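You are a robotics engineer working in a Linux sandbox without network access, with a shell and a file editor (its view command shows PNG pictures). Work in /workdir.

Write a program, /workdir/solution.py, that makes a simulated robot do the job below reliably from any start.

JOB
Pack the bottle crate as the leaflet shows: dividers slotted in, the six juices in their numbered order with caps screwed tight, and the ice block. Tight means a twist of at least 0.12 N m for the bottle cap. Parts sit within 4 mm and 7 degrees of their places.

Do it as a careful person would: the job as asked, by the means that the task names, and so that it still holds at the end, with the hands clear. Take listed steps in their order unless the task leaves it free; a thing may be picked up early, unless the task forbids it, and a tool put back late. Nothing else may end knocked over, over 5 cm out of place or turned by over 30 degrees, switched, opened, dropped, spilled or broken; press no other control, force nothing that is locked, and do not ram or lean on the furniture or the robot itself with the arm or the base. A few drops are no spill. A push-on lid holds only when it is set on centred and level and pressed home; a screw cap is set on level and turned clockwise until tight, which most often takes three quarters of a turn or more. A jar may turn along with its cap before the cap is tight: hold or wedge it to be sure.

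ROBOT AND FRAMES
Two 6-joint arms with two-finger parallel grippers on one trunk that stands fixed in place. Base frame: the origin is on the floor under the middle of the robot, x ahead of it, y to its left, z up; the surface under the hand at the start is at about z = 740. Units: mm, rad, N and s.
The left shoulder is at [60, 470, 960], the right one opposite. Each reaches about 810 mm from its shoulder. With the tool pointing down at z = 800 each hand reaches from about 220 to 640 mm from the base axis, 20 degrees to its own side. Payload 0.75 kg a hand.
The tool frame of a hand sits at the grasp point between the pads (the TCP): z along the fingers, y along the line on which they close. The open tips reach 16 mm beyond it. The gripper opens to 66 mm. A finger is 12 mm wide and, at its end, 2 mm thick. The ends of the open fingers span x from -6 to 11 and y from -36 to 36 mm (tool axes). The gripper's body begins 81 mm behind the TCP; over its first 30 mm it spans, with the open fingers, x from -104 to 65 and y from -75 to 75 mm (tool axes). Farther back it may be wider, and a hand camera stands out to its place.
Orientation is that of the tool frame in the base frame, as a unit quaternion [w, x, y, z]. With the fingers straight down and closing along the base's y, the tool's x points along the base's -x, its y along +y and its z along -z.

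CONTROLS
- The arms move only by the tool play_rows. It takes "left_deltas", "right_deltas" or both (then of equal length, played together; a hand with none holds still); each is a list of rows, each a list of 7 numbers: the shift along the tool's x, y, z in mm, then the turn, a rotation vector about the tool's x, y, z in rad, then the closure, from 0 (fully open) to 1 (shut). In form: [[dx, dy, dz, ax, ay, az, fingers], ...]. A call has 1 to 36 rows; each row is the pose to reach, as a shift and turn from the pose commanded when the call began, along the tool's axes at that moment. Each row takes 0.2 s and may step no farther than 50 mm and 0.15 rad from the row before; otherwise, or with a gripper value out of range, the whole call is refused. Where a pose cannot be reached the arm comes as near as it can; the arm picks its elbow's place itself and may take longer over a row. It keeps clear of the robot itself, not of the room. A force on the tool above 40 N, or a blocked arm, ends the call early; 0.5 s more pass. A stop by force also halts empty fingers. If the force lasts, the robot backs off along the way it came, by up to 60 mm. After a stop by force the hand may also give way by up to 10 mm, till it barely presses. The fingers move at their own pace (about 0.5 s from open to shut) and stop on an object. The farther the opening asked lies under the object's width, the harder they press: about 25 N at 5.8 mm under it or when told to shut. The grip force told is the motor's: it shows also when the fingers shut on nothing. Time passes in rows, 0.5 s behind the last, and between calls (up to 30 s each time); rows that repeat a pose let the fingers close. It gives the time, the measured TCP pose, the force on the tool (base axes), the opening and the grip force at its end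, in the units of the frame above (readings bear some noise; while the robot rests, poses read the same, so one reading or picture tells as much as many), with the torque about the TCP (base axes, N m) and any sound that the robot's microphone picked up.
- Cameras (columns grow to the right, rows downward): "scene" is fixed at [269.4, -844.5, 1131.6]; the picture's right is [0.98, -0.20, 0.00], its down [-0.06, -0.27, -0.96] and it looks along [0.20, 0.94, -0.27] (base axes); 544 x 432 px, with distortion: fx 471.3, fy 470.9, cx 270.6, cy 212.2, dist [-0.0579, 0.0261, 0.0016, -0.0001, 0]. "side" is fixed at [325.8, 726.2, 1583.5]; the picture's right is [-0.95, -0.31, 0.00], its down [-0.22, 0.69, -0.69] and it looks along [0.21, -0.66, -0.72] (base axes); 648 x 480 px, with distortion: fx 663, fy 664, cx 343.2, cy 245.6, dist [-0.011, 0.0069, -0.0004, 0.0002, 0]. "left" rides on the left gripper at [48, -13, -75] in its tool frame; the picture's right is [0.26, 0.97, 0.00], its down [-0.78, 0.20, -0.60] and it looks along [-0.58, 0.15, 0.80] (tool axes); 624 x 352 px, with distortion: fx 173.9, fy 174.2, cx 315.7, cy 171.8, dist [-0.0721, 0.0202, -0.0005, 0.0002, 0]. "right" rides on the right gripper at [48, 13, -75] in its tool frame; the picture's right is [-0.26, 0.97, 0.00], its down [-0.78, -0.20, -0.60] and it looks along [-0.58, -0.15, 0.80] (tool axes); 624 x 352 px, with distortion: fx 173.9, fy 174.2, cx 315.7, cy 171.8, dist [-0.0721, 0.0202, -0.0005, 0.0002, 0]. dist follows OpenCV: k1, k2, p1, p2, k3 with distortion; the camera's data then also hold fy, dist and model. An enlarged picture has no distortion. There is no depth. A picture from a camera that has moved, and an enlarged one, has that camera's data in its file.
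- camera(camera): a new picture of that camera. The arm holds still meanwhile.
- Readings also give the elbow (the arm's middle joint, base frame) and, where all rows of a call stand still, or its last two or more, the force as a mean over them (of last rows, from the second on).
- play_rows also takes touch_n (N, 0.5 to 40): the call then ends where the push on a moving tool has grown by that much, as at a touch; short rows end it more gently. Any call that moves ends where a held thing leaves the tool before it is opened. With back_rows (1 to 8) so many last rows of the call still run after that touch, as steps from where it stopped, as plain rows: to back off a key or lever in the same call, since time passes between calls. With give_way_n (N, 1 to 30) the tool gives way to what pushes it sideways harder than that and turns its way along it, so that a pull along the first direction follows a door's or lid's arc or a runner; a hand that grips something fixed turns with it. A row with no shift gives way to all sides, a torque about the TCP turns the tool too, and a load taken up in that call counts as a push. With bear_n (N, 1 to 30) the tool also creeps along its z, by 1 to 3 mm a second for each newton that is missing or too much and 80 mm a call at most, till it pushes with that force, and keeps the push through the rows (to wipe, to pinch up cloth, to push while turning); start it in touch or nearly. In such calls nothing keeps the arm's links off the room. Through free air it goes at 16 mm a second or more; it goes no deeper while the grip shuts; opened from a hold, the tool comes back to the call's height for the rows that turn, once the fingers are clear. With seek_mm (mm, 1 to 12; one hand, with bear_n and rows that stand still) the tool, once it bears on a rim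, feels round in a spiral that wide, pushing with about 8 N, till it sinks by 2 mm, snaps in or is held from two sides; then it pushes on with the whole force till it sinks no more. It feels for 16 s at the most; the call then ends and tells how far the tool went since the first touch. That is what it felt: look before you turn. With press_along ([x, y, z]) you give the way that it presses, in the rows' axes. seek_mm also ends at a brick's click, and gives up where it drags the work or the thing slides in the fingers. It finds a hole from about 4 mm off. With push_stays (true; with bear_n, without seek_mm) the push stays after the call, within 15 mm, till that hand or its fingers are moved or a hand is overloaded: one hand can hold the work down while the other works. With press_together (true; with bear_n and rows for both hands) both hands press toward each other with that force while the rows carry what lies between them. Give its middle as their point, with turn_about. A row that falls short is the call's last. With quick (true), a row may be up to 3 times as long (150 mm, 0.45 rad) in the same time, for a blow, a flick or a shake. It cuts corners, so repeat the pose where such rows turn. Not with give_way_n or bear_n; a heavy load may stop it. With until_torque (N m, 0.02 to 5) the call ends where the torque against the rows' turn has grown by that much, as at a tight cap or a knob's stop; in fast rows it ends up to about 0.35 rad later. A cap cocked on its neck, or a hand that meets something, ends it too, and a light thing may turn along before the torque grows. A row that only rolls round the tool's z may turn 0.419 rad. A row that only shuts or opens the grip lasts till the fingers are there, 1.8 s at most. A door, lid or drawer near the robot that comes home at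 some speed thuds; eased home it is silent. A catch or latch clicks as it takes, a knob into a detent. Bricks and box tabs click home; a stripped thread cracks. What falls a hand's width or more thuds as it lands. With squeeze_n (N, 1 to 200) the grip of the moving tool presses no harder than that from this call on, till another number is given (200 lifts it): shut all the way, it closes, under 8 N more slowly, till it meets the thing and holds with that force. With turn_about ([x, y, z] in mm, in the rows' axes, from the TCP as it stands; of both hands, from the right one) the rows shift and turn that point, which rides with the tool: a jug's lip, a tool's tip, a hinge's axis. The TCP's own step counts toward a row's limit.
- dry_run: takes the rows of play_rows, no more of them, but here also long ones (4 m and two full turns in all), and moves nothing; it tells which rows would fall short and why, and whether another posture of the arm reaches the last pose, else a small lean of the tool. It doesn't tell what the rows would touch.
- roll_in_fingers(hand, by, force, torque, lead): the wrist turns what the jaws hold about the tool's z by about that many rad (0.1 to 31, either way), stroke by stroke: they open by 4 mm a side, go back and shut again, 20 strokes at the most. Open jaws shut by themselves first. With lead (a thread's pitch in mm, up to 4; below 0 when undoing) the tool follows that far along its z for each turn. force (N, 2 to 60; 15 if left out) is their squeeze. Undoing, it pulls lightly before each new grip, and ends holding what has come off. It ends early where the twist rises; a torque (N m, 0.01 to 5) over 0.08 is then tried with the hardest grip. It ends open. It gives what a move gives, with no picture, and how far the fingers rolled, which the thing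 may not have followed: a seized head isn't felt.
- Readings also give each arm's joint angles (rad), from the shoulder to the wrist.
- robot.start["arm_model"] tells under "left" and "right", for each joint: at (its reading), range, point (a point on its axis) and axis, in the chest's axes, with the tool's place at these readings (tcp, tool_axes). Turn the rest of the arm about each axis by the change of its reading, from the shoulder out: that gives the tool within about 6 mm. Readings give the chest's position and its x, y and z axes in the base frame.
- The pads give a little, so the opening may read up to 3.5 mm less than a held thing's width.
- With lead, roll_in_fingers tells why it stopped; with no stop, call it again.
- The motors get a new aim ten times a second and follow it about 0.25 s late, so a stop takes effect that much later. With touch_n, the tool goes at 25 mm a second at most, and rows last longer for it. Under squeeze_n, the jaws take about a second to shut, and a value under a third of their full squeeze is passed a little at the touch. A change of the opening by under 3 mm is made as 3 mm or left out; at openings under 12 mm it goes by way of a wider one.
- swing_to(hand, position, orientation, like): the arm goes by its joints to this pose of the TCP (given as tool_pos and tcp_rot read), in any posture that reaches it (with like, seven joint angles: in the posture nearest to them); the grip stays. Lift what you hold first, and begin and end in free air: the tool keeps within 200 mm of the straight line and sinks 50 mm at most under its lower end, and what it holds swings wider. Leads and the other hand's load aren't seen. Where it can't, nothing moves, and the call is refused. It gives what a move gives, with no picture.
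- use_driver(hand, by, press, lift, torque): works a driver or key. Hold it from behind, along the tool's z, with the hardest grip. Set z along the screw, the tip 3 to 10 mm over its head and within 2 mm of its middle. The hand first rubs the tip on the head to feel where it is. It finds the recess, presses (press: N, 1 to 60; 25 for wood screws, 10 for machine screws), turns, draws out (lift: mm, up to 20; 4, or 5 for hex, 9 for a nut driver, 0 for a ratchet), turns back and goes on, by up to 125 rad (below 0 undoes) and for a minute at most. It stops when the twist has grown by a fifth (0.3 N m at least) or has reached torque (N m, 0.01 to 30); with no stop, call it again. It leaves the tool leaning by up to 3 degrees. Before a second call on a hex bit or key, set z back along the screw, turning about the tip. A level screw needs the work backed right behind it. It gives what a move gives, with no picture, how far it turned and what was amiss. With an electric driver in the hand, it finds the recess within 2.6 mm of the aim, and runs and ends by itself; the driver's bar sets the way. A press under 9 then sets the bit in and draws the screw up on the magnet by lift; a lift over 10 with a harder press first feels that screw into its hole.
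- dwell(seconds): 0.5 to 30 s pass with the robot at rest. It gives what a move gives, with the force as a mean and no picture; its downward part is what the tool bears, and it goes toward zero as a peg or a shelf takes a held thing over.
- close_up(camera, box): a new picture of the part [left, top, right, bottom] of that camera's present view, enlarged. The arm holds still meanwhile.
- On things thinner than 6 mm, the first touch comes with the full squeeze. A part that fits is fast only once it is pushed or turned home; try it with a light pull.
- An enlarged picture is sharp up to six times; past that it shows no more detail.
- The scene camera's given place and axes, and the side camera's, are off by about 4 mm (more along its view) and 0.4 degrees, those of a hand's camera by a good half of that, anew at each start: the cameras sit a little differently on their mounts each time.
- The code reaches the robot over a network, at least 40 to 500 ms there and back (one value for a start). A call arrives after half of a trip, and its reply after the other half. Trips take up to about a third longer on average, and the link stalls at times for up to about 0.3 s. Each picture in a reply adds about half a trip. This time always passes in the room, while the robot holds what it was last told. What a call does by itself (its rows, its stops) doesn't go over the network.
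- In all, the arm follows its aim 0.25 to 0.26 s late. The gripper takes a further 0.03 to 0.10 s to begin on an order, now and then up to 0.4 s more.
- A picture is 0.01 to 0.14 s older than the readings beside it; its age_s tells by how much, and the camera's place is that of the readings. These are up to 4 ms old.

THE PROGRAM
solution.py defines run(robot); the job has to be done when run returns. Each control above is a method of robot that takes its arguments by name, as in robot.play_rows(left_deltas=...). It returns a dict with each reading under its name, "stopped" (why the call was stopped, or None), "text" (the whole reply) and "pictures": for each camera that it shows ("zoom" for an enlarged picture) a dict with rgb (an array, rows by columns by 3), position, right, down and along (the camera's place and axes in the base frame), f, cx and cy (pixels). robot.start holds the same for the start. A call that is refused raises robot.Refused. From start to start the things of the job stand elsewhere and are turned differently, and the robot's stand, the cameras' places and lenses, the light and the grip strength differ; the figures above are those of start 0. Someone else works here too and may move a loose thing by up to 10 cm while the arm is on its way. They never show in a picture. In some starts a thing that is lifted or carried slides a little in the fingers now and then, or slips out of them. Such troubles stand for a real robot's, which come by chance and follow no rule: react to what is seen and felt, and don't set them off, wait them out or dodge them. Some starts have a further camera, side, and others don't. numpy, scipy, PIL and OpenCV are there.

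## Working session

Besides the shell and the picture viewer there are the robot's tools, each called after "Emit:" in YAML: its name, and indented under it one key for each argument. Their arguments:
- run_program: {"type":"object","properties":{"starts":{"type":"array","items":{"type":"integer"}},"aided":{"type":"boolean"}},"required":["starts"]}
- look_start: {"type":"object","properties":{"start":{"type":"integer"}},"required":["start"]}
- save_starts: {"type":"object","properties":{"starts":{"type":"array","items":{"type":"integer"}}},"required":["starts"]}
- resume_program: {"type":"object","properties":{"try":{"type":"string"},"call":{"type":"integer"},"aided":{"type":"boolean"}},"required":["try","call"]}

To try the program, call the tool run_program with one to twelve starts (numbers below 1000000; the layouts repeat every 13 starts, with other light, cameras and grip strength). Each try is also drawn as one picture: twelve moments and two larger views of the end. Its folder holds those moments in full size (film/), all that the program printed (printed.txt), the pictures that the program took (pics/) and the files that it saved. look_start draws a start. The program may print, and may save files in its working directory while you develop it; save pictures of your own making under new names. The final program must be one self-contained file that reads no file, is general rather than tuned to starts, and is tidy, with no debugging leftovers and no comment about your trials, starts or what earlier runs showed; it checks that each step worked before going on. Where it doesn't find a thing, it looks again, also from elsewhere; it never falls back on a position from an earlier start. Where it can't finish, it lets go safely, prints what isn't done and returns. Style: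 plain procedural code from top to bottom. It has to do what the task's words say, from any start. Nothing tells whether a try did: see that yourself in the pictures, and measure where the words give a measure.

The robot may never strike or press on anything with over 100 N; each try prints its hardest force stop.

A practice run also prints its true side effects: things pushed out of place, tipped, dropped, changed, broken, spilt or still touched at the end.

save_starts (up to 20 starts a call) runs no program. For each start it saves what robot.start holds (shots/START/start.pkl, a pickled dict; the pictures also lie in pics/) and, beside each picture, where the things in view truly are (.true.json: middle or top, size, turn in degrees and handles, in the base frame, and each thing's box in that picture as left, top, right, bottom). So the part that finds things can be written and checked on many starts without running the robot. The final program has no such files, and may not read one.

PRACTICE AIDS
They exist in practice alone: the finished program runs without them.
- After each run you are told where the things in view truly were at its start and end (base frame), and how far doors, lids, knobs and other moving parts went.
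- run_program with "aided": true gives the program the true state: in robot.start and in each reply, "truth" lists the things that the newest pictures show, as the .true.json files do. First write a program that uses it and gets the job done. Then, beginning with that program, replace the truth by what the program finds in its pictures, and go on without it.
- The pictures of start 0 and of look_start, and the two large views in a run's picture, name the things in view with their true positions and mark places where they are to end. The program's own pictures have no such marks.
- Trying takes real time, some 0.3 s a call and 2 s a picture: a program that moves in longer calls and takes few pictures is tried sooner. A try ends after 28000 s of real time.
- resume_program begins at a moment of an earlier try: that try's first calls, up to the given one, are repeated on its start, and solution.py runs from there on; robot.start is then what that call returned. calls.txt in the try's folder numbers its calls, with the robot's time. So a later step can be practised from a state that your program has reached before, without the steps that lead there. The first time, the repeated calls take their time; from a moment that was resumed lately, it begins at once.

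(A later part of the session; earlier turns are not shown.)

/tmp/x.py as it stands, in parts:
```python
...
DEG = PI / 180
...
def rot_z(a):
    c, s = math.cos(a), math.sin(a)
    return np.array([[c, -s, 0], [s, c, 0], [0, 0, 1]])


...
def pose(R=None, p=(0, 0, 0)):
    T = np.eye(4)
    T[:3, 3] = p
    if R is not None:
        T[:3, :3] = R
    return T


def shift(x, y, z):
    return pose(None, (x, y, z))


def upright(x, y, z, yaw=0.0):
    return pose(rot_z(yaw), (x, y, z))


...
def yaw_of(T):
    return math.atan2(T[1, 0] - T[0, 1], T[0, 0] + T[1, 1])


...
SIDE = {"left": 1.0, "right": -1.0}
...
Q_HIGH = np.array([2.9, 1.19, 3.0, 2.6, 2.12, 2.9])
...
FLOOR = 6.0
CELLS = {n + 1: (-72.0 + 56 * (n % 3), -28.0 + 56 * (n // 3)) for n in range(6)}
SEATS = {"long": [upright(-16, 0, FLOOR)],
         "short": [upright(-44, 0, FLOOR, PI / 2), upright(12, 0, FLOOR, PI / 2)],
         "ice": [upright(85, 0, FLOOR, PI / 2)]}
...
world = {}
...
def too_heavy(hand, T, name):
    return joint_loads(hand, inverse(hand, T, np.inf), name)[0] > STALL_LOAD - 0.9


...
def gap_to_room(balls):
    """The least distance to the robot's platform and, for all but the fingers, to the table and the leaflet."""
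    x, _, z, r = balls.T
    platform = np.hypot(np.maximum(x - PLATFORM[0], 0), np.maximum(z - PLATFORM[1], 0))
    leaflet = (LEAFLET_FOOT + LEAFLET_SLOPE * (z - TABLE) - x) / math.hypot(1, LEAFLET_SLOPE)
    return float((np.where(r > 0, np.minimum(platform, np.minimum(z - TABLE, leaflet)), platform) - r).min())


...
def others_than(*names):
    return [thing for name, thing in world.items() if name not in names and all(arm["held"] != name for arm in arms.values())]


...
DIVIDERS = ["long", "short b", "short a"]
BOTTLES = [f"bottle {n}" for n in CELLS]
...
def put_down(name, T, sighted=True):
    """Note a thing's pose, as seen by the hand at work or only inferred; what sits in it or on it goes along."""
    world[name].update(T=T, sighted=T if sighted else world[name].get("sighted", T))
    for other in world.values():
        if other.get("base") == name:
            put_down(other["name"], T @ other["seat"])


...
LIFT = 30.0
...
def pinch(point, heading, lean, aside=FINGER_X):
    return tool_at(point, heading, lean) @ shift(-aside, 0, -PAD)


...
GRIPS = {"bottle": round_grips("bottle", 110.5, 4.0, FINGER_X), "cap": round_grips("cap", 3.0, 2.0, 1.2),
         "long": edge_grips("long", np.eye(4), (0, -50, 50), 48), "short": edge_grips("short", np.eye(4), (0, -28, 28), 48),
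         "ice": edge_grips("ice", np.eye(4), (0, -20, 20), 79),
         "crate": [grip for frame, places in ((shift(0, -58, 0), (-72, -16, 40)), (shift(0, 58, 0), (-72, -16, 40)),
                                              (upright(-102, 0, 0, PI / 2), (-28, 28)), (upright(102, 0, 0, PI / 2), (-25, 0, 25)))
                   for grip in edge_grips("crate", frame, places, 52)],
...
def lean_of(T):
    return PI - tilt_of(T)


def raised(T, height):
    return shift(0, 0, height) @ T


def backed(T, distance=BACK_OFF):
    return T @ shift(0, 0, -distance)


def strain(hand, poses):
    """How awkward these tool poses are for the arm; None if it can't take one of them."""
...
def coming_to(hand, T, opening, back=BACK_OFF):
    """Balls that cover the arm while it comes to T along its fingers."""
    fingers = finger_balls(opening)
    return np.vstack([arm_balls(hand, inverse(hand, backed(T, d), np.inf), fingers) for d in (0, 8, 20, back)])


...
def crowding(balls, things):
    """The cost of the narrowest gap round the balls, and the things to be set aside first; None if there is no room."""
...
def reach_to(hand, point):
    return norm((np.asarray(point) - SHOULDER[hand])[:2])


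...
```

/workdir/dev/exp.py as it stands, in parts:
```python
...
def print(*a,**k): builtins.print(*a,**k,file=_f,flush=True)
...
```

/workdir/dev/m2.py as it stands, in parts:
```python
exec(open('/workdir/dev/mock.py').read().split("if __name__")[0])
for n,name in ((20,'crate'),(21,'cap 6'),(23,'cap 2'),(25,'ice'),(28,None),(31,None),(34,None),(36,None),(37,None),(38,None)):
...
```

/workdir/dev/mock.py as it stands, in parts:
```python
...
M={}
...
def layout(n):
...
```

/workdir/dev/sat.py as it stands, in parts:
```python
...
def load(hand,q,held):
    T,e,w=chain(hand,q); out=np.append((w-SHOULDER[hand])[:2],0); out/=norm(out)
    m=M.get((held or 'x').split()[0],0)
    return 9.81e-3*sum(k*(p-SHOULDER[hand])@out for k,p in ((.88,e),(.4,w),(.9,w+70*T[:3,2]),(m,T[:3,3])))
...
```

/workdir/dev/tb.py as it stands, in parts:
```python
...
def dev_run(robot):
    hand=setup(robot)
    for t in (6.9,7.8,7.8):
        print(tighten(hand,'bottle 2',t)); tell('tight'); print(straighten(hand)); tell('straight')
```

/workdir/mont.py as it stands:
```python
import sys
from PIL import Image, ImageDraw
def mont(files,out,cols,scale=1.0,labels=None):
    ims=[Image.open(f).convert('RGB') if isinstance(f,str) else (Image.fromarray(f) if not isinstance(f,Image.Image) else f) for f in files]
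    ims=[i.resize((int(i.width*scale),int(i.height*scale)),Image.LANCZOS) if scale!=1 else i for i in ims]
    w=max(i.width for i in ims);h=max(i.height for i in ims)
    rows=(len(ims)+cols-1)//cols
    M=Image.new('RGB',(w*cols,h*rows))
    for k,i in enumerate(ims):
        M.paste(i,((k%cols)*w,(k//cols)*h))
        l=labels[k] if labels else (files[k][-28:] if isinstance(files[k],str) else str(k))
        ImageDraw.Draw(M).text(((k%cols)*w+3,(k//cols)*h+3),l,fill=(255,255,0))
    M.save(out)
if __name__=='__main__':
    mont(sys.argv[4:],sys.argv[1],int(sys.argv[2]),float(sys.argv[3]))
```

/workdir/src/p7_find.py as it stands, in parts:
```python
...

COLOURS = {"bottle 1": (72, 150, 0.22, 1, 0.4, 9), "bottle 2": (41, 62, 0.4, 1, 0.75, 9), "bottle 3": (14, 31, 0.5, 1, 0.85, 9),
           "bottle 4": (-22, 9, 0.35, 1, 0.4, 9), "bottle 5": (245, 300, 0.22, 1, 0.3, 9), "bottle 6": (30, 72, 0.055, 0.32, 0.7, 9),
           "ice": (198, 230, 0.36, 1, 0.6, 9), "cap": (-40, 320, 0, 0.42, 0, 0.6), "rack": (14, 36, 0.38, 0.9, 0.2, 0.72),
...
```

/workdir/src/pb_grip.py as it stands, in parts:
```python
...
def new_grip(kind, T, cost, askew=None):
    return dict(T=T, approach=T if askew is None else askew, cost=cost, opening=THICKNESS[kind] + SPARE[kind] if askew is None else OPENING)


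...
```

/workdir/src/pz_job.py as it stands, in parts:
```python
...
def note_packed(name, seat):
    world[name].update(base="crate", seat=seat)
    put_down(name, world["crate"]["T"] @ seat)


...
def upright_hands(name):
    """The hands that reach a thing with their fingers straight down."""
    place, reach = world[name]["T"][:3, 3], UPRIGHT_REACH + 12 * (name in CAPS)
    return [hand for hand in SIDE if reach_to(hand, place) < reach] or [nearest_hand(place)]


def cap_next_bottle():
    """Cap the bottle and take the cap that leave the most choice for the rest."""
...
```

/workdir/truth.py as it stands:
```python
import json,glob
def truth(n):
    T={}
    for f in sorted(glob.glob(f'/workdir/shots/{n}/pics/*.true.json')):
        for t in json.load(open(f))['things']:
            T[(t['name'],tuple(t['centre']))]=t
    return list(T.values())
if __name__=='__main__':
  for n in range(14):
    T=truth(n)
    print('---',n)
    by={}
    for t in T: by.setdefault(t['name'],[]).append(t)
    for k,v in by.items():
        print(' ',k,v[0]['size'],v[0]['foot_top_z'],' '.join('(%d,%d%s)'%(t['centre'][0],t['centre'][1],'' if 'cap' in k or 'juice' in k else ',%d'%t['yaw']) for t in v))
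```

```bash
cd /workdir && sed -n 750,955p solution.py; sed -n 1234,1262p solution.py
```

```text
ROUNDED["ice"] = np.array([centred(46, 7, 0, 88)]), np.array([4])
BODY_BALLS = np.array([(x, y, -88, 17) for x in (-10, 10) for y in range(-60, 61, 20)]
                      + [(x, y, -116, 25) for x in (-40, -65, -90) for y in (-4, 4)]
                      + [(x, y, -83, 17) for x in (30, 52) for y in (-13, 13)]
                      + [(0, 0, z, 36) for z in (-120, -150, -175, -200)], float)


def finger_balls(opening):
    balls = []
    for h in (0, 4, 8, 13, 18, 24, 31, 38, 46, 55, 65, 78):
        inner, outer, n = 0.08 * h, min(2 + 0.467 * h, 28), 3 + int(h > 12) * 2
        for y, half in ((inner, min(5.4 + 0.32 * h, 28)), (outer, min(5.4 + 0.19 * h, 20))):
            balls += [(FINGER_X + x, s * (opening / 2 + y), TIP - h, 0) for x in np.linspace(-half, half, n) for s in (-1, 1)]
    return np.array(balls)


def thing_balls(kind):
    if kind in ("bottle", "cap"):
        half, radius, levels = (24, BODY_CORNER, (0, 23, 46, 69, 92)) if kind == "bottle" else (CAP_RADIUS, CAP_RADIUS, (0, 16))
        points = np.vstack([outline(half, radius, z, 7.0) for z in levels])
    else:
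        points = np.vstack(box_edges(SOLIDS[kind][:, 0].min(0), SOLIDS[kind][:, 1].max(0), 8.0, -4.0 * (kind == "crate")))
    return np.c_[points[:, :3], np.zeros(len(points))]


THING_BALLS = {kind: thing_balls(kind) for kind in SOLIDS}


def moved_balls(T, balls):
    return np.c_[apply(T, balls[:, :3]), balls[:, 3]]


def arm_balls(hand, q, fingers=None):
    """Balls for the forearm and the hand's body, followed by those given in the tool's frame."""
    T, elbow, wrist = chain(hand, q)
    forearm = np.c_[wrist + np.linspace(0.12, 1, 8)[:, None] * (elbow - wrist), np.full(8, 38)]
    return np.vstack([forearm, moved_balls(T, BODY_BALLS if fingers is None else np.vstack([BODY_BALLS, fingers]))])


def gap_to_things(balls, things, far=40.0):
    """The least distance between the balls and the things, at most far."""
    for thing in things:
        blocks, radius = ROUNDED[thing["kind"]]
        P = apply(inv(thing["T"]), balls[:, :3])
        outside = np.maximum(blocks[:, 0].min(0) - P, P - blocks[:, 1].max(0)).max(1)
        near = outside - balls[:, 3] - radius.max() < far
        if near.any():
            d = np.maximum(np.maximum(blocks[:, 0] - P[near, None], P[near, None] - blocks[:, 1]), 0)
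            d = np.hypot(np.maximum(np.hypot(d[..., 0], d[..., 1]) - radius, 0), d[..., 2])
            far = min(far, float((d.min(1) - balls[near, 3]).min()))
    return far


def gap_to_room(balls):
    """The least distance to the robot's platform and, for all but the fingers, to the table and the leaflet."""
    x, _, z, r = balls.T
    platform = np.hypot(np.maximum(x - PLATFORM[0], 0), np.maximum(z - PLATFORM[1], 0))
    leaflet = (LEAFLET_FOOT + LEAFLET_SLOPE * (z - TABLE) - x) / math.hypot(1, LEAFLET_SLOPE)
    return float((np.where(r > 0, np.minimum(platform, np.minimum(z - TABLE, leaflet)), platform) - r).min())


def gap_to_clutter(balls):
    """The least level distance between low balls and what stands on the table without being part of the job."""
    low = balls[balls[:, 2] - balls[:, 3] < TABLE + 75]
    if not len(low) or not link["clutter"]:
        return 120.0
    return min(120.0, float((link["clutter"].query(low[:, :2], distance_upper_bound=160)[0] - low[:, 3]).min()))


def gap_between_arms(balls, other_balls):
    return float((cdist(balls[:, :3], other_balls[:, :3]) - balls[:, 3:] - other_balls[:, 3]).min())


def coarse_arm(hand, q):
    fingers = np.array([(FINGER_X, y, z, r) for z, r in ((0, 18), (-28, 24), (-55, 30)) for y in (-36, 0, 36)], float)
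    return arm_balls(hand, q, fingers)


def others_than(*names):
    return [thing for name, thing in world.items() if name not in names and all(arm["held"] != name for arm in arms.values())]


def clearance(hand, q, fingers, things):
    balls = arm_balls(hand, q, fingers)
    return min(gap_to_things(balls, things), gap_to_room(balls))


# ---------------------------------------------------------------- finding a way

def wrist_of(T):
    return T[:3, 3] - WRIST * T[:3, 2]


def swung(A, B, f, turn):
    """A pose between A and B: the wrist goes straight while the tool turns by so much about the vertical."""
    R = rot_z(f * turn) @ A[:3, :3] @ rot(f * rotvec(A[:3, :3].T @ rot_z(-turn) @ B[:3, :3]))
    return pose(R, (1 - f) * wrist_of(A) + f * wrist_of(B) + WRIST * R[:, 2])


def within_reach(hand, T):
    """T drawn level toward the shoulder as far as the arm needs."""
    d = wrist_of(T) - SHOULDER[hand]
    out = math.sqrt(max((REACH - 3) ** 2 - d[2] ** 2, 0))
    return shift(*d[:2] * min(0.0, out / math.hypot(d[0], d[1]) - 1), 0) @ T


def joint_path(hand, q, legs, step=30.0):
    """Joint angles along legs (from, to, turn), close enough for rows; None if the arm can't follow them."""
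    path = []
    for A, B, turn in legs:
        size = max(norm(B[:3, 3] - A[:3, 3]) / step, (abs(turn) + angle_between(pose(rot_z(turn)) @ A, B)) / 0.1)
        n = int(size + 0.95)
        for i in range(n):
            q, last = inverse(hand, within_reach(hand, swung(A, B, (i + 1) / n, turn))), q
            if q is None or np.abs(q - last).max() > 0.5:
                return None
            path.append(q)
    return path


def ways(hand, start, goal, lowest):
    """Ways from start to goal that cross the table at this height or above, the short and low ones first."""
    turn = yaw_of(goal @ inv(start))
    inward = np.array([300.0, 230.0 * SIDE[hand], 0])
    for detour in (None, 0.5, 1.0):
        for level in [lowest] + [z for z in (870, 910, 950, 990, 1030, 1080) if z > lowest + 10]:
            A, B = (shift(0, 0, max(level - T[2, 3], 0)) @ T for T in (start, goal))
            for way_round in (turn, turn - math.copysign(2 * PI, turn)):
                middle = [(A, B, way_round)]
                if detour:
                    M = swung(A, B, 0.5, way_round)
                    M = shift(*detour * (inward - M[:3, 3] * (1, 1, 0))) @ M
                    middle = [(A, M, way_round / 2), (M, B, way_round / 2)]
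                yield [(start, A, 0.0)] + middle + [(B, goal, 0.0)]


def find_way(hand, q, goal, fingers, things):
    """Joint angles of a way on which the hand keeps its distance from the things, or None."""
    q_goal = inverse(hand, goal)
    if q_goal is None:
        return None
    ends = [(forward(hand, end)[:3, 3], min(0.6 * clearance(hand, end, fingers, things), 12.0)) for end in (q, q_goal)]
    start = forward(hand, q)
    hanging = max(-(fingers[:, :3] @ T[2, :3]).min() for T in (start, goal))
    for legs in ways(hand, start, goal, TABLE + CARRY + hanging if norm(goal[:3, 3] - start[:3, 3]) > 50 else 0.0):
        path = joint_path(hand, q, legs)
        if path is None:
            continue
        for step in [f * a + (1 - f) * b for a, b in zip([q] + path, path) for f in (0.5, 0)]:
            balls, place = arm_balls(hand, step, fingers), forward(hand, step)[:3, 3]
            needed = min(20.0, *(gap + 0.1 * max(norm(place - end) - 80, 0) for end, gap in ends))
            if min(gap_to_things(balls, things), gap_to_room(balls), gap_to_clutter(balls) + 60 * (needed < 20)) < needed:
                break
        else:
            return path
    return None


def loaded_fingers(opening, kind=None, grip=None):
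    fingers = finger_balls(opening)
    return fingers if kind is None else np.vstack([fingers, moved_balls(inv(grip), THING_BALLS[kind])])


def resting_pose(hand):
    return tool_at((290, 400 * SIDE[hand], 1040), -0.25 * SIDE[hand])


def send_to_rest(hand):
    if norm(tool(hand)[:3, 3] - resting_pose(hand)[:3, 3]) > 30:
        travel(hand, resting_pose(hand), polite=False)


def make_room(hand, path):
    """Send the other arm to rest if it is near these joint angles."""
    other = coarse_arm(OTHER[hand], joints(OTHER[hand]))
    if any(gap_between_arms(coarse_arm(hand, q), other) < 35 for q in path):
        send_to_rest(OTHER[hand])


def travel(hand, goal, polite=True):
    """Go to the goal through free air."""
    arm = arms[hand]
    fingers = loaded_fingers(width(hand), world[arm["held"]]["kind"], arm["grip"]) if arm["held"] else finger_balls(width(hand))
    for _ in range(2):
        fix_aim(hand)
        path = find_way(hand, joints(hand), goal, fingers, others_than())
        if path is None:
            raise Trouble(f"the {hand} arm finds no free way")
        if polite:
            make_room(hand, path)
        stopped = follow(hand, path) if path else None
        if stopped and "out of reach" not in stopped:
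            break
        if norm(tool(hand)[:3, 3] - goal[:3, 3]) < 20 and angle_between(tool(hand), goal) < 0.1:
            return
        arm["aim_known"] = False
    raise Trouble(f"the {hand} arm was held up on its way")


# ---------------------------------------------------------------- calibrating the arms

OFFSET_SLACK = np.array([0.02, 0.015, 0.015, 0.05, 0.03, 0.05])
MOUNT_SLACK = np.array([0.4, 0.4, 0.4, 0.005, 0.005, 0.005])


def new_thing(name, kind, T, slack=STANDING):
def find_clutter(views):
    """Note the places on the table that show edges from all sides, though no thing of the job stands there."""
    grid = table_grid((440, 0), (240, 560), 9)
    plain, busy = np.zeros((2, len(grid)))
    for view in views:
        seen = unhidden(view, grid, [])
        for thing in others_than():
            seen &= ~hidden(grid, view["T"][:3, 3], thing["T"], SOLIDS[thing["kind"]], -16.0 if thing["kind"] == "cap" else -36.0)
        edges = cv2.dilate((np.hypot(*gradients(view)).max(2) > 0.04).astype(np.uint8), np.ones((13, 13), np.uint8))
        found = np.pad(edges, 1)[grid_pixels(view, grid, np.zeros((1, 3)))][:, 0] > 0
        plain += seen & ~found
        busy += seen & found
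    cluttered = grid[(busy > 1) & (plain == 0), :2]
    cluttered = cluttered[(cdist(cluttered, cluttered) < 20).sum(1) > 5]
    link["clutter"] = cKDTree(cluttered) if len(cluttered) else None


def find_rest(views):
    """Find what is missing from the world; if these views don't show it, look from elsewhere."""
    for turn in (0.5, -0.5, None):
        missing = find_all(views)
        if not missing or turn is None:
            break
        views = survey_views(turn)
    if missing:
        raise Trouble("not found: " + ", ".join(missing))
    find_clutter(views)
```

```bash
cd /workdir && sed -n 1,32p solution.py; sed -n 113,210p solution.py; sed -n 573,584p solution.py; sed -n 2250,2258p solution.py; sed -n 1484,1522p solution.py; ls dev; cat build.py
```

```text
"""Pack the juice crate: dividers, bottles, caps and ice block, in the leaflet's order.

Lengths are in mm, angles in rad, poses are 4 x 4 matrices in the base frame.
"""
import contextlib
import heapq
import itertools
import math

import cv2
import numpy as np
from scipy.spatial import cKDTree
from scipy.spatial.distance import cdist
from scipy.spatial.transform import Rotation

cv2.setNumThreads(1)


class Trouble(Exception):
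    """A step did not work out."""


class NoRoom(Trouble):
    """No way was found to do a step; the hands are empty."""


# ---------------------------------------------------------------- geometry

PI = math.pi
DEG = PI / 180


def tool_at(p, heading=0.0, lean=0.0):
    """A tool that points down and leans its fingers toward the heading, its camera behind them."""
    return pose(rot_z(heading) @ rot_y(PI - lean), p)


# ---------------------------------------------------------------- the arms' kinematics

SIDE = {"left": 1.0, "right": -1.0}
OTHER = {"left": "right", "right": "left"}
SHOULDER = {hand: np.array([60.0, 470.0 * s, 960.0]) for hand, s in SIDE.items()}
UPPER, BEND, FORE, WRIST = 305.85, 0.19595, 300.0, 199.7
Q_LOW = np.array([-2.9, -1.7, 0.1, -2.6, 0.25, -2.9])
Q_HIGH = np.array([2.9, 1.19, 3.0, 2.6, 2.12, 2.9])
REACH = 599.0
OPENING = 66.0
TIP, PAD = 16.0, 10.0


def chain(hand, q):
    """Tool pose, elbow and wrist at the six joint angles."""
    s = -SIDE[hand]
    waist = rot_z(s * q[0])
    elbow = SHOULDER[hand] + waist @ rot_y(q[1] + BEND)[:, 2] * UPPER
    fore = waist @ rot_y(q[1] + q[2])
    wrist = elbow + fore[:, 2] * FORE
    R = fore @ rot_z(s * q[3]) @ rot_y(q[4]) @ rot_z(s * q[5])
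    return pose(R, wrist + R[:, 2] * WRIST), elbow, wrist


def forward(hand, q):
    return chain(hand, q)[0]


def inverse(hand, T, reach=REACH):
    """Joint angles for a tool pose, with the wrist bent downward; None if there are none."""
    s = -SIDE[hand]
    d = T[:3, 3] - T[:3, 2] * WRIST - SHOULDER[hand]
    out = math.hypot(d[0], d[1])
    span = math.hypot(out, d[2])
    if span > reach or (out < 140 and reach <= REACH):
        return None
    heading = math.atan2(d[1], d[0])
    bend = math.acos(min(1.0, (span ** 2 - UPPER ** 2 - FORE ** 2) / (2 * UPPER * FORE)))
    upper = math.atan2(out, d[2]) - math.atan2(FORE * math.sin(bend), UPPER + FORE * math.cos(bend))
    M = (rot_z(heading) @ rot_y(upper + bend)).T @ T[:3, :3]
    q = np.array([s * heading, upper - BEND, bend + BEND, s * math.atan2(M[1, 2], M[0, 2]),
                  math.acos(max(-1.0, min(1.0, M[2, 2]))), s * math.atan2(M[2, 1], -M[2, 0])])
    return q if reach > REACH or ((q > Q_LOW).all() and (q < Q_HIGH).all()) else None


# ---------------------------------------------------------------- the things' shapes
# Each thing's frame lies in the middle of its foot, z up. The crate has its ice
# compartment toward +x and its label toward -y.

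TABLE = 740.0
PLATFORM = (185.0, 838.0)
FLOOR = 6.0
CELLS = {n + 1: (-72.0 + 56 * (n % 3), -28.0 + 56 * (n // 3)) for n in range(6)}
SEATS = {"long": [upright(-16, 0, FLOOR)],
         "short": [upright(-44, 0, FLOOR, PI / 2), upright(12, 0, FLOOR, PI / 2)],
         "ice": [upright(85, 0, FLOOR, PI / 2)]}
RACK_SLOTS = {"short a": -36.0, "short b": 0.0, "long": 36.0}
HALF_LENGTH = {"long": 81.5, "short": 53.5, "ice": 50.0}
HEIGHT = {"crate": 66.0, "long": 58.0, "short": 58.0, "bottle": 128.0, "cap": 16.0, "ice": 88.0, "rack": 22.0}
CAP_RADIUS = 16.5
NECK_RADIUS = 13.3


def block(x0, x1, y0, y1, z0, z1):
    return [[x0, y0, z0], [x1, y1, z1]]


def centred(hx, hy, z0, z1):
    return block(-hx, hx, -hy, hy, z0, z1)


RAILS = [block(-50, 50, y + s * 5.5 - 3, y + s * 5.5 + 3, 6, 22) for y in RACK_SLOTS.values() for s in (-1, 1)]
SOLIDS = {kind: np.array(blocks, float) for kind, blocks in {
    "crate": [block(-106, 106, -62, -54, 0, 66), block(-106, 106, 54, 62, 0, 66), block(-106, -98, -62, 62, 0, 66),
              block(98, 106, -62, 62, 0, 66), block(66, 72, -62, 62, 0, 66), centred(106, 62, 0, FLOOR)],
    "rack": [centred(60.3, 53.2, 0, 6)] + RAILS,
    "long": [centred(81.5, 2, 0, 58)],
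    "short": [centred(53.5, 2, 0, 58)],
    "ice": [centred(49, 10, 0, 87)],
    "bottle": [centred(23.3, 15, 0, 89), centred(15, 23.3, 0, 89), centred(20.3, 20.3, 0, 89), centred(15, 15, 88, 96),
               centred(11.8, 5, 88, 128), centred(5, 11.8, 88, 128), centred(9, 9, 88, 128)],
    "cap": [centred(15, 6.3, 0, 16), centred(6.3, 15, 0, 16), centred(11.5, 11.5, 0, 16)],
}.items()}
EXTENT = {kind: norm(blocks[:, 1].max(0) - blocks[:, 0].min(0)) / 2 for kind, blocks in SOLIDS.items()}

# Slices of a finger: from z, to z, half width, inner face, outer face (beyond the half opening).
FINGER = [(8, 16, 7.5, 0, 5.5), (0, 8, 10, 0.8, 9), (-12, 0, 14, 1.6, 15), (-28, -12, 19.5, 2.8, 21),
          (-60, -28, 28, 4.4, 28), (-78, -60, 22, 7, 28)]
FINGER_X = 3.0
HAND_BODY = np.array([block(-25, 25, -75, 75, -100, -75), block(-112, 35, -24, 24, -140, -95), block(40, 64, -25, 25, -95, -70),
                      block(-34, 34, -34, 34, -230, -95)], float)


def joint_loads(hand, q, name):
    """The torques (N m) of the weights about the shoulder and the elbow, with this thing or none in the hand."""
    T, elbow, wrist = chain(hand, q)
    out = np.append((wrist - SHOULDER[hand])[:2], 0)
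    weights = ((0.88, elbow), (0.4, wrist), (0.9, wrist + 70 * T[:3, 2]), (MASS[world[name]["kind"]] if name else 0.0, T[:3, 3]))
    return [9.81e-3 * sum(m * (p - o) @ out / norm(out) for m, p in weights) for o in (SHOULDER[hand], elbow)]


def too_heavy(hand, T, name):
    return joint_loads(hand, inverse(hand, T, np.inf), name)[0] > STALL_LOAD - 0.9


    height = (inv(standing["T"]) @ cap["T"])[2, 3]
    return height if cap["score"] > 0.8 * GOOD["cap"] and standing["score"] > 0.8 * GOOD["bottle"] else None


def plan_cap(bottle, cap, hand):
    return plan_move(cap, seats_for(cap, raised(level(world[bottle]["T"], TABLE + FLOOR), CAP_ON)), 35, max_lean=0.01, hands=[hand])


def hook_over(hand, bottle, aside):


def find_near(views, name):
    """The crate or the rack with all that it holds, at or round its last place."""
    start, near = level(world[name]["T"]), views_of(views, world[name]["T"])
    parts = [(thing["kind"], inv(start) @ thing["T"]) for thing in world.values() if name in (thing["name"], thing.get("base"))]
    fits = []
    for T in [start] + sweep(near, dict(world[name], T=start), 120, np.radians(np.arange(-45, 46, 5)), step=4.0, parts=parts):
        put_down(name, T)
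        fits.append(dict(world[name], slack=STANDING))
        fit([dict(view) for view in near], fits[-1:], in_the_way(name), (8, 6, 5, 4, 3, 2.5, 2.5))
    best = max(fits, key=lambda found: found["score"] * min(found["count"], 200) ** 0.2 * (1.1 if found is fits[0] else 1))
    put_down(name, level(best["T"]) if best["score"] > GOOD[name] else start)
    return best["score"] > GOOD[name]


def look_again():
    """Forget where the loose things stood, and find them and their holders anew."""
    views = survey_views()
    for name in [thing["name"] for thing in others_than() if is_loose(thing)]:
        del world[name]
    if not find_near(views, "crate"):
        raise gone("crate")
    if "rack" in world:
        find_near(views, "rack")
    find_rest(views)


# ---------------------------------------------------------------- choosing grips
# A grip is the tool's pose in the thing's frame. The fingers come at it "askew" only where
# the arm can't do better; the thing then turns to fit as they shut.

THICKNESS = {"bottle": 27.0, "cap": 33.0, "ice": 22.0, "long": 4.0, "short": 4.0, "crate": 8.0, "rack": 17.0}
SPARE = {"bottle": 22.0, "cap": 16.0, "ice": 20.0, "long": 20.0, "short": 20.0, "crate": 18.0, "rack": 12.0}
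BACK_OFF = 65.0
LIFT = 30.0
LEANS = np.radians([0, 12, 24, 35, 45, 54])


004_start0.pkl
004_start13.pkl
__pycache__
c1.py
c2.py
c3.py
cal0.pkl
clut.py
d1.py
ed.py
exp.py
f1.py
f2.py
fit1.py
fit2.py
fit3.py
g1.py
g2.py
grid.py
harness.py
hooks.sh
k1.py
kin.py
lay.py
lib.py
m1.py
m2.py
m3.py
m4.py
m5.py
m6.py
m7.py
mock.py
o.sh
p1.py
pic.py
r1.py
rec.py
res.py
resid.py
resid2.py
sat.py
t1.py
t10.py
t11.py
t12.py
t13.py
t14.py
t2.py
t3.py
t4.py
t5.py
t6.py
t7.py
t8.py
t9.py
ta.py
tb.py
tq.py
v1.py
v2.py
vis0.py
w1.py
w2.py
w3.py
x1.py
x2.py
x3.py
x4.py
x5.py
xbase.py
yaws.py
yaws2.py
yaws3.py
import glob,sys,re
src=''.join(open(f).read() for f in sorted(glob.glob('/workdir/src/p*.py')))
if len(sys.argv)>1 and sys.argv[1]=='final':
    src=''.join(l for l in src.splitlines(True) if '#DBG' not in l)
else:
    src+=open('/workdir/dev/harness.py').read()
    if len(sys.argv)>1: src+=open(sys.argv[1]).read()
compile(src,'solution.py','exec')
open('/workdir/solution.py','w').write(src);print(len(src.splitlines()),'lines')
```

```bash
cd /workdir && ls runs/059_start112/pics | tail -60; sed -n 770,852p runs/059_start112/calls.txt | awk '{printf "%s %s %s | ", $1,$2,$4}'; cat dev/mock.py | head -80
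```

```text
880_zoom.json
880_zoom.png
882_zoom.json
882_zoom.png
884_zoom.json
884_zoom.png
886_zoom.json
886_zoom.png
888_zoom.json
888_zoom.png
890_zoom.json
890_zoom.png
894_zoom.json
894_zoom.png
896_zoom.json
896_zoom.png
898_zoom.json
898_zoom.png
900_zoom.json
900_zoom.png
902_zoom.json
902_zoom.png
904_zoom.json
904_zoom.png
906_zoom.json
906_zoom.png
908_zoom.json
908_zoom.png
913_zoom.json
913_zoom.png
915_zoom.json
915_zoom.png
917_zoom.json
917_zoom.png
919_zoom.json
919_zoom.png
921_zoom.json
921_zoom.png
923_zoom.json
923_zoom.png
925_zoom.json
925_zoom.png
927_zoom.json
927_zoom.png
931_zoom.json
931_zoom.png
933_zoom.json
933_zoom.png
935_zoom.json
935_zoom.png
937_zoom.json
937_zoom.png
939_zoom.json
939_zoom.png
941_zoom.json
941_zoom.png
943_zoom.json
943_zoom.png
945_zoom.json
945_zoom.png
770 1271.3 play_rows | 771 1272.4 play_rows | 772 1273.6 play_rows | 773 1274.7 play_rows | 774 1275.7 close_up | 775 1276.4 close_up | 776 1279.1 play_rows | 777 1280.2 play_rows | 778 1281.9 play_rows | 779 1283.7 play_rows | 780 1285.4 play_rows | 781 1287.1 play_rows | 782 1288.3 play_rows | 783 1289.2 play_rows | 784 1291.4 play_rows | 785 1293.5 play_rows | 786 1294.5 play_rows | 787 1295.4 play_rows | 788 1297.1 play_rows | 789 1298.9 play_rows | 790 1300.6 play_rows | 791 1302.0 play_rows | 792 1303.3 play_rows | 793 1304.6 play_rows | 794 1305.8 play_rows | 795 1306.9 play_rows | 796 1308.0 play_rows | 797 1309.2 play_rows | 798 1310.4 play_rows | 799 1311.5 play_rows | 800 1312.7 play_rows | 801 1313.8 play_rows | 802 1314.8 play_rows | 803 1316.3 play_rows | 804 1317.4 play_rows | 805 1318.1 close_up | 806 1319.0 close_up | 807 1325.9 play_rows | 808 1330.9 play_rows | 809 1331.1 close_up | 810 1332.8 play_rows | 811 1334.3 play_rows | 812 1335.3 play_rows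 | 813 1336.4 play_rows | 814 1337.4 play_rows | 815 1338.5 play_rows | 816 1340.3 play_rows | 817 1341.6 play_rows | 818 1345.7 play_rows | 819 1345.9 close_up | 820 1348.3 play_rows | 821 1348.5 close_up | 822 1350.7 play_rows | 823 1350.9 close_up | 824 1353.0 play_rows | 825 1353.3 close_up | 826 1356.7 play_rows | 827 1356.9 close_up | 828 1359.2 play_rows | 829 1359.5 close_up | 830 1361.6 play_rows | 831 1361.8 close_up | 832 1363.9 play_rows | 833 1364.2 close_up | 834 1377.8 play_rows | 835 1378.8 play_rows | 836 1381.8 play_rows | 837 1382.0 close_up | 838 1384.3 play_rows | 839 1384.6 close_up | 840 1386.8 play_rows | 841 1387.1 close_up | 842 1389.2 play_rows | 843 1389.4 close_up | 844 1392.7 play_rows | 845 1392.9 close_up | 846 1395.3 play_rows | 847 1395.5 close_up | 848 1397.6 play_rows | 849 1397.9 close_up | 850 1400.0 play_rows | 851 1400.3 close_up | 852 1415.2 play_rows | exec(open('/workdir/dev/lib.py').read())
import traceback
VERB=False
M={}
_t=trace
def trace(*a):
    if VERB and a[0] in('plan','slide'): _t('   ',*a)
def note(*a): M['log'].append(' '.join(str(x) for x in a)); VERB and print(*a)
def joints(hand): return M['q'][hand].copy()
def width(hand): return M['w'][hand]
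def fix_aim(hand): pass
def follow(hand,path,free=True):
    fn=sys._getframe(1).f_code.co_name
    if fn=='slide': fn=sys._getframe(2).f_code.co_name
    arm=arms[hand]; held=arm['held']
    M['w'][hand]=max(M['w'][hand],0) if arm['closure']==1 else 66*(1-arm['closure'])
    fingers=finger_balls(width(hand))
    if fn!='slide_thing':
      for q in path:
        b=arm_balls(hand,q,fingers); g=min(gap_to_things(b,others_than()),gap_to_room(b))
        if g<1 and fn not in('twist',) and fn!='set_cap_on' and 'hook_over' not in [f.name for f in traceback.extract_stack()]: note('HIT',fn,hand,'%.1f'%g,[t['name'] for t in others_than() if gap_to_things(b,[t])<1]); break
    for q in path:
        g=gap_between_arms(coarse_arm(hand,q),coarse_arm(OTHER[hand],joints(OTHER[hand])))
        if g<5: note('ARMS',fn,hand,'%.0f'%g); break
    M['rows']+=len(path)+3.5
    M['q'][hand]=path[-1]
def set_fingers(hand,opening,**o):
    arms[hand]['closure']=1-opening/66; M['w'][hand]=opening; M['rows']+=6; return opening
def take_hold(hand,name,thickness):
    arms[hand]['closure']=1;M['w'][hand]=thickness; M['picks'].append(name.replace('bottle ','b').replace('cap ','c').replace('short ','s')+hand[0].upper()+'%d'%round(lean_of(tool(hand))/DEG))
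def look_at(hand,name): return True
def look_into_crate(hand,thing,points):
    d=best_sight(hand,thing); w=watch(OTHER[hand],points,d); s=points.mean(0)-camera_pose(OTHER[hand],joints(OTHER[hand]))[:3,3]; M['watch'].append(int(w)); ANG.append((thing["kind"],abs(s@d)/norm(s),sight_of(OTHER[hand],joints(OTHER[hand]),points)))
    if not w: note('unwatched',arms[hand]['held'])
def measure_held(hand,over_crate=False,bottle=None):
    points = apply(held_things()[0]["T"], THING_BALLS[held_things()[0]["kind"]][::3, :3])
    if bottle: points = np.vstack([points, apply(world[bottle]["T"], NECK_TOP[::2, :3])])
    if over_crate: look_into_crate(hand,held_things()[0],points)
    return True
def seat_error(hand,name,seat): return np.eye(4)
link['now']={}; ANG=[]
def twist(hand,angle,sink=0.0):
    q=joints(hand); qs=[]
    for f in np.linspace(0,1,int(abs(angle)/0.39)+2): p=q.copy(); p[5]-=SIDE[hand]*angle*f; qs.append(p)
    follow(hand,qs); return 0
def cap_height(*a): return 115.5
def tighten(hand,bottle,turned=0): twist(hand,5.2);twist(hand,-2.2);M['rows']+=150;return 8
def layout(n):
    rng=np.random.default_rng(n); world.clear(); k={'bottle':0,'cap':0}; tt=true_things(n%13)
    for t in tt:
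        if t['kind'] in k: k[t['kind']]+=1; t['name']='%s %d'%(t['kind'],k[t['kind']])
        else: t['name']=t['kind']
        if t['kind'] not in('long','short'): world[t['name']]=t
    L=[t for t in tt if t['kind']=='long'][0]['T']; S=[t for t in tt if t['kind']=='short'][0]['T']
    if (inv(L)@S)[1,3]>0: L=L@upright(0,0,0,PI)
    world['rack']=new_thing('rack','rack',L@shift(0,-36,-6)); M['home']=world['rack']['T']
    for name,y in RACK_SLOTS.items(): world[name]=dict(new_thing(name,name.split()[0],world['rack']['T']@shift(0,y,6)),base='rack',seat=shift(0,y,6))
    def free(name,T):
        b=moved_balls(T,THING_BALLS[name.split()[0]]); return gap_to_things(b,[t for t in others_than(name) if t.get('base')!=name])>12 and b[:,0].min()>215 and b[:,0].max()<760
    while 'cap 6' not in world:
        T=upright(rng.uniform(260,660),rng.uniform(-300,100),740)
        if free('cap 6',T): world['cap 6']=new_thing('cap 6','cap',T)
    if n>=13:
        for name in rng.permutation(BOTTLES+CAPS+['ice','crate','rack']):
            for _ in range(20):
                T=upright(*rng.uniform(-50,50,2),0)@world[name]['T']@upright(0,0,0,rng.uniform(-1,1)*(0.2 if name in('crate','rack') else 3))
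                if free(name,T) and (name!='rack' or T[0,3]<670): put_down(str(name),T); break
    link.update(clutter=None,now={h+'_contact_force':0 for h in SIDE}|{h+'_grip_force':0 for h in SIDE})
    M.update(q={},w={},log=[],rows=0,picks=[],watch=[])
    for h in SIDE:
        arms[h]=dict(offset=np.zeros(6),mount=MOUNT[h],closure=0,held=None,grip=None,aim_known=True); M['q'][h]=inverse(h,resting_pose(h)); M['w'][h]=66
if __name__=='__main__':
  args=sys.argv[1:]
  if 'v' in args: VERB=True; args.remove('v')
  for n in ([int(a) for a in args] if len(args)!=1 or '-' not in args[0] else range(*map(int,args[0].split('-')))):
    layout(n); t=time.process_time(); res='ok'; c0=world['crate']['T']
    try:
        pack_crate()
        for hand in SIDE: travel(hand, resting_pose(hand))
    except Trouble as e: res='FAIL '+str(e); VERB and traceback.print_exc()
```

```bash
cd /workdir && cat dev/lib.py | head -30; tail -8 dev/mock.py; cat > dev/m8.py <<'E'
import sys
_args=sys.argv[1:]
exec(open('/workdir/dev/mock.py').read().split("if __name__=='__main__':")[0])
def setup(cap,n=8,crate=(303,-41,-94),ice=(510,-173,-16)):
    layout(n)
    put_down('crate',upright(crate[0],crate[1],740,crate[2]*DEG))
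    for name,seat in zip(DIVIDERS,SEATS['long']+SEATS['short']): note_packed(name,seat)
    for name,(x,y) in zip(BOTTLES,CELLS.values()): note_packed(name,shift(x,y,FLOOR))
    for c,b in zip(['cap 1','cap 3','cap 4','cap 5','cap 6'],['bottle 1','bottle 2','bottle 3','bottle 4','bottle 6']):
        world[c].update(base=b,seat=shift(0,0,115),T=world[b]['T']@shift(0,0,115),tight=True)
    world['ice']['T']=upright(ice[0],ice[1],740,ice[2]*DEG)
    world['cap 2']['T']=upright(cap[0],cap[1],740,0)
if __name__=='__main__':
    setup((655,-47))
    print({h:reach_to(h,world['cap 2']['T'][:3,3]) for h in SIDE}, upright_hands('bottle 5'))
    for hand in SIDE:
        for g in GRIPS['cap']:
            T=world['cap 2']['T']@g['approach']
            s=strain(hand,(T,backed(T),raised(T,LIFT)))
            if s is not None:
                balls=coming_to(hand,T,g['opening'])
                print(hand,round(lean_of(T)/DEG),round(yaw_of(T)/DEG),round(s,2),'room %.1f'%gap_to_room(balls),crowding(balls,others_than('cap 2')),too_heavy(hand,T,'cap 2'))
    t=time.process_time()
    try: cap_next_bottle(); print('ok',M['picks'])
    except Trouble as e: print('FAIL',e)
    print(time.process_time()-t)
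E
python3 dev/m8.py
```

```text
import glob,pickle,sys,json,time
sys.path.append('/workdir')
from mont import mont
for f in sorted(glob.glob('/workdir/src/p*.py')): exec(compile(open(f).read(),f,'exec'))
record=truth_error=trace=show=keep=checkpoint=lambda *a:None
np.set_printoptions(precision=2,suppress=True,linewidth=170)
def oldview(l):
    p=l['pic'];U,_,V=np.linalg.svd(np.array([p['right'],p['down'],p['along']],float).T);T=pose(U@V,p['position'])
    v=dict(rgb=p['rgb'],f=p['f'],c=np.array([p['cx'],p['cy']]),T=T,told=T,hand=l['cam'],hands=[],slack=FIXED)
    if l['cam'] in SIDE:
        h=l['cam'];M=MOUNT0[h];v['q']=inverse(h,T@inv(M),700);v['width']=l['r'][h+'_width'];v['hands']=[(inv(M),finger_blocks(v['width']))]
    return v
MOUNT0={'left':pose(rot([-0.5436,-0.4197,1.2653]),[47.46,-12.39,-74.52]),'right':pose(rot([-0.4477,-0.5841,1.7595]),[47.29,12.31,-75.47])}
def draw(view,things,others=(),s=1,gamma=1):
    img=view['rgb'] if gamma==1 else (255*(view['rgb']/255.)**gamma).astype(np.uint8)
    img=cv2.resize(img,None,fx=s,fy=s,interpolation=cv2.INTER_CUBIC) if s!=1 else img.copy()
    oo=[t for t in things if t['kind'] in SOLIDS]+[o for o in others if all(o.get('name')!=t.get('name') for t in things)]
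    for t in things:
        e=seen_edges(view,t,oo)
        if len(e):
            u=project_edges(view,t['T'],e)[2]
            for x,y in ((u+.5)*s-.5).round().astype(int): img[y,x]=(0,255,0) if t['kind']!='bottle' else (0,255,255)
    return img
from truth import truth
KIND={'bottle crate':'crate','long divider':'long','short divider':'short','ice block':'ice','juice bottle':'bottle','bottle cap':'cap'}
def true_things(n):
    return [dict(name='t%d'%i,kind=KIND[t['name']],T=upright(t['centre'][0],t['centre'][1],t['foot_top_z'][0],t['yaw']*DEG),slack=STANDING) for i,t in enumerate(truth(n%13))]

def load_survey(n):
    L=pickle.load(open(f'/workdir/runs/008_start{n}/log.pkl','rb'))
        for hand in SIDE: travel(hand, resting_pose(hand))
    except Trouble as e: res='FAIL '+str(e); VERB and traceback.print_exc()
    c=world['crate']['T'];r=inv(M['home'])@world['rack']['T']
    from collections import Counter
    print(n,res,'cpu %.0f sim %.0f'%(time.process_time()-t,M['rows']*.2),'crate (%.0f,%.0f,%.0f)'%(*c[:2,3],yaw_of(c)/DEG),'rack %.0f/%.0f'%(norm(r[:3,3]),yaw_of(r)/DEG),len(M['picks']),' '.join(M['picks']),dict(Counter(M['log'])),flush=True)

for k in ('long','short','bottle','cap','ice'):
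    a=np.array([x[1:] for x in ANG if x[0]==k]); print(k,len(a),np.percentile(a,[3,15,50],axis=0).T.round(2).tolist())
{'left': 788.2347366108652, 'right': 730.0369853644403} ['left', 'right']
FAIL there is no spot for the cap 2
2.876878115
```

```bash
cd /workdir && python3 - <<'E'
import pickle,glob
f=sorted(glob.glob('shots/*/start.pkl'))[0]
s=pickle.load(open(f,'rb'))
m=s['arm_model']['right']
print(m.keys() if hasattr(m,'keys') else type(m))
js=m['joints'] if 'joints' in m else m
print([ (j['range']) for j in js] if isinstance(js,list) else js)
E
sed -n 548,572p solution.py; sed -n 584,695p solution.py; sed -n 1339,1347p solution.py; grep -n "STALL_LOAD\|^MASS" solution.py | head -3; grep -n "^ *80[5-9]\|^ *81[0-9]" runs/059_start112/calls.txt | head -3; ls runs/059_start112/pics/*.png | tail -48 | head -12
```

```text
dict_keys(['at', 'range', 'point', 'axis', 'slides', 'tcp', 'tool_axes'])
{'at': [0.7744, 0.38013, 0.0, 1.34914, -0.00157, 1.42593, 0.77004], 'range': [[-3.05433, 3.05433], [-1.81514, 1.22173], [0.0, 0.0], [0.03491, 3.10669], [-3.05433, 3.05433], [-1.8326, 2.19911], [-3.05433, 3.05433]], 'point': [[60.0, -470.0, -48.1], [60.0, -470.0, 0.0], [60.0, -470.0, 0.0], [179.1, -353.5, 256.5], [320.3, -215.4, 224.9], [390.8, -146.3, 209.1], [389.9, -147.4, 104.4]], 'axis': [[0.0, 0.0, 1.0], [-0.6994, 0.7148, 0.0], [0.0, 0.0, 0.0], [-0.6994, 0.7148, 0.0], [0.7058, 0.6906, -0.1578], [-0.6995, 0.7146, -0.0015], [-0.0087, -0.0107, -0.9999]], 'slides': [False, False, False, False, False, False, False], 'tcp': [389.2, -148.4, 9.4], 'tool_axes': [[-1.0, -0.0039, 0.008], [-0.004, 0.9999, -0.0106], [-0.0079, -0.0106, -0.9999]]}

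def call(control, **arguments):
    try:
        link["now"] = getattr(link["robot"], control)(**arguments)
    except link["robot"].Refused as refusal:
        raise Trouble(f"{control} was refused: {refusal}") from None
    return link["now"]


def width(hand):
    return link["now"][hand + "_width"]


def joints(hand):
    """True joint angles: the readings, sharpened by the finer reading of the tool's place, and their offsets."""
    q = np.delete(np.array(link["now"][hand + "_joint angles"], float), 2)
    p = forward(hand, q)[:3, 3]
    J = np.array([(forward(hand, q + d)[:3, 3] - p) / 1e-4 for d in 1e-4 * np.eye(6)]).T
    return q + J.T @ np.linalg.solve(J @ J.T + 1e4 * np.eye(3), link["now"][hand + "_tool_pos"] - p) + arms[hand]["offset"]


def tool(hand):
    return forward(hand, joints(hand))



def usual_sag_and_friction(hand, q):
    """By how much each joint hangs under its load, and by how much it trails either way."""
    shoulder_load, elbow_load = joint_loads(hand, q, arms[hand]["held"])
    return np.array([[0, 2.55 * shoulder_load, 2.1 * elbow_load, 0, 1.5, 0],
                     [1.5, 1.5 * shoulder_load, 1.6 * max(elbow_load, 1.0), 3, 3, 2.5]]) / 1000


def sag_and_friction(hand, q):
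    evidence = arms[hand]["evidence"]
    return usual_sag_and_friction(hand, q) * np.linalg.solve(evidence[..., :2], evidence[..., 2:])[..., 0].T


def learn(hand, command, way):
    """Note where the joints came to rest after going that way, to scale their sag and friction by it."""
    q = joints(hand)
    sag, friction = usual_sag_and_friction(hand, q)
    row = np.c_[sag, -way * friction, q - arms[hand]["offset"] - command] * np.abs(way)[:, None] / 0.003
    arms[hand]["evidence"] += row[:, :2, None] * row[:, None]


def play(hand, aims, **options):
    """Send commanded poses as rows; tells why the arm was stopped, or None."""
    arm, poses = arms[hand], []
    for aim in aims:
        last = poses[-1] if poses else arm["aim"]
        only_rolls = np.allclose(aim[:3, 2:], last[:3, 2:], 0, 1e-7)
        n = int(max(norm(aim[:3, 3] - last[:3, 3]) / 48, angle_between(aim, last) / (0.4 if only_rolls else 0.122))) + 1
        poses += [between(last, aim, (i + 1) / n) for i in range(n)]
    while poses:
        first = arm["aim"]
        count = next((i for i, T in enumerate(poses) if i == 36 or angle_between(first, T) > 2.7), len(poses))
        part, poses = poses[:count], poses[count:]
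        steps = [inv(first) @ T for T in part]
        rows = [[*map(float, D[:3, 3]), *map(float, rotvec(D)), arm["closure"]] for D in steps]
        reply = call("play_rows", **{hand + "_deltas": rows}, **options)
        short = next((key for key in reply if "out of reach" in key), None)
        arm["aim"] = part[-1]
        if reply["stopped"] or short:
            for side in SIDE:
                arms[side].update(aim=forward(side, joints(side) - arms[side]["offset"]), aim_known=False)
                if short or side != hand:
                    fix_aim(side)
            return reply["stopped"] or short
    return None


def in_short_steps(hand, q, path):
    """The same path with steps that the elbow and the shoulder, which rises slowly under load, keep up with."""
    for goal in path:
        spare = np.clip((STALL_LOAD - joint_loads(hand, q, arms[hand]["held"])[0]) / 2.2, 0.3, 1) if goal[1] < q[1] else 1
        yield from np.linspace(q, goal, int(np.abs((goal - q)[1:3] / (0.075 * spare, 0.14)).max()) + 2)[1:]
        q = goal


def follow(hand, path, free=True):
    """Lead the arm through these true joint angles, through free air or against something."""
    arm, q, aims = arms[hand], joints(hand), []
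    sag, friction = sag_and_friction(hand, q)
    aimed = inverse(hand, arm["aim"], np.inf)
    pull = np.zeros(6) if aimed is None else aimed + arm["offset"] - q + sag
    lead = np.clip(pull / friction, -1, 1)
    unexplained = (pull - lead * friction) * ((path[-1] - q) * lead > 0) * (free and len(path) == 1)
    way = np.zeros(6)
    for goal in in_short_steps(hand, q, path):
        lead, way, q = np.clip(lead + (goal - q) / 0.0015, -1, 1), np.clip(way + (goal - q) / 0.008, -1, 1), goal
        sag, friction = sag_and_friction(hand, q)
        command = q - arm["offset"] - sag + lead * friction + unexplained
        command[2] = max(command[2], BEND + 0.1)
        aims.append(forward(hand, command))
    stopped = play(hand, aims)
    if free and not stopped and np.abs(joints(hand) - q).max() < 0.025:
        learn(hand, command, np.trunc(way))
    return stopped


def fix_aim(hand):
    """After a stop the commanded poses are only guessed; a swing on the spot makes one known again."""
    arm, q = arms[hand], joints(hand)
    if not arm["aim_known"]:
        q = q - arm["offset"] - sag_and_friction(hand, q)[0]
        aim = forward(hand, q)
        call("swing_to", hand=hand, position=aim[:3, 3].tolist(), like=np.insert(q, 2, 0).tolist(),
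             orientation=np.roll(Rotation.from_matrix(aim[:3, :3]).as_quat(), 1).tolist())
        arm.update(aim=aim, aim_known=True)


def slide(hand, goal, step=25.0, free=True):
    """Move the tool on a straight line."""
    start = tool(hand)
    n = int(max(norm(goal[:3, 3] - start[:3, 3]) / step, angle_between(start, goal) / 0.09)) + 1
    path = [inverse(hand, between(start, goal, (i + 1) / n), REACH + 5) for i in range(n)]
    if any(q is None for q in path):
        raise Trouble(f"the {hand} arm does not reach")
    return follow(hand, path, free)


def settle(hand, goal, within=0.8, tries=3):
    """Nudge the tool to the goal; a joint that stuck and then jumped earns two more tries."""
    for allowed in [within] * tries + [3.0] * 2:
        if norm(tool(hand)[:3, 3] - goal[:3, 3]) > allowed or angle_between(tool(hand), goal) > (0.008 if allowed == within else 0.03):
            slide(hand, goal)


def set_fingers(hand, opening, **options):
    arms[hand]["closure"] = float(np.clip(1 - opening / OPENING, 0, 1))
    play(hand, [arms[hand]["aim"]], **options)
    return width(hand)


# ---------------------------------------------------------------- taking pictures

def look_at(hand, name):
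    """Check from where the hand is that the thing still stands in its place."""
    view = fixed_view(hand, corners(world[name]), 22)
    found = refind(view, name) or refind(view, name, 20.0)
    if found:
        put_down(name, found["T"])
    return found is not None


532:MASS = {"bottle": 0.22, "ice": 0.17, "long": 0.02, "short": 0.02, "cap": 0.0}
533:STALL_LOAD = 12.0
582:    return joint_loads(hand, inverse(hand, T, np.inf), name)[0] > STALL_LOAD - 0.9
805:805 1318.1 s close_up
806:806 1319.0 s close_up
807:807 1325.9 s play_rows
runs/059_start112/pics/743_zoom.png
runs/059_start112/pics/753_zoom.png
runs/059_start112/pics/754_zoom.png
runs/059_start112/pics/786_zoom.png
runs/059_start112/pics/787_zoom.png
runs/059_start112/pics/789_zoom.png
runs/059_start112/pics/805_zoom.png
runs/059_start112/pics/815_zoom.png
runs/059_start112/pics/816_zoom.png
runs/059_start112/pics/819_zoom.png
runs/059_start112/pics/820_zoom.png
runs/059_start112/pics/830_zoom.png
```

```bash
cd /workdir && cat > dev/m9.py <<'E'
exec(open('/workdir/dev/m8.py').read().rsplit("if __name__=='__main__':",1)[0])
def maxreach(lean,tips,ahead,off=0):
    T0=pose(rot_z(off*DEG)) @ pinch((ahead * math.sin(lean), 0, tips + 6 * math.cos(lean) + 8 * math.sin(lean)), 0, lean)
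    best=None
    for r in range(600,780):
        T=upright(60+r*math.cos(.6),-470+r*math.sin(.6),740,.6)@T0
        if strain('right',(T,backed(T),raised(T,LIFT))) is not None: best=r
    return best
for qh in (1.19,1.205):
  Q_HIGH[1]=qh
  for tips,ahead in ((3,2),(3,-3),(4,-4)):
    print(qh,tips,ahead,[(l,maxreach(l*DEG,tips,ahead),maxreach(l*DEG,tips,ahead,7)) for l in (45,47,49,50,51,52,54)])
E
python3 dev/m9.py; python3 mont.py m.png 3 1 runs/059_start112/pics/830_zoom.png runs/059_start112/film/10_1342s.png runs/059_start112/film/09_1091s.png
```

```text
1.19 3 2 [(45, 723, 721), (47, None, None), (49, None, None), (50, None, None), (51, None, None), (52, None, None), (54, None, None)]
1.19 3 -3 [(45, 726, 725), (47, None, None), (49, None, None), (50, None, None), (51, None, None), (52, None, None), (54, None, None)]
1.19 4 -4 [(45, 727, 726), (47, None, None), (49, None, None), (50, None, None), (51, None, None), (52, None, None), (54, None, None)]
1.205 3 2 [(45, 725, 724), (47, None, 727), (49, None, None), (50, None, None), (51, None, None), (52, None, None), (54, None, None)]
1.205 3 -3 [(45, 729, 728), (47, None, 731), (49, None, None), (50, None, None), (51, None, None), (52, None, None), (54, None, None)]
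1.205 4 -4 [(45, 730, 729), (47, None, 732), (49, None, None), (50, None, None), (51, None, None), (52, None, None), (54, None, None)]
```

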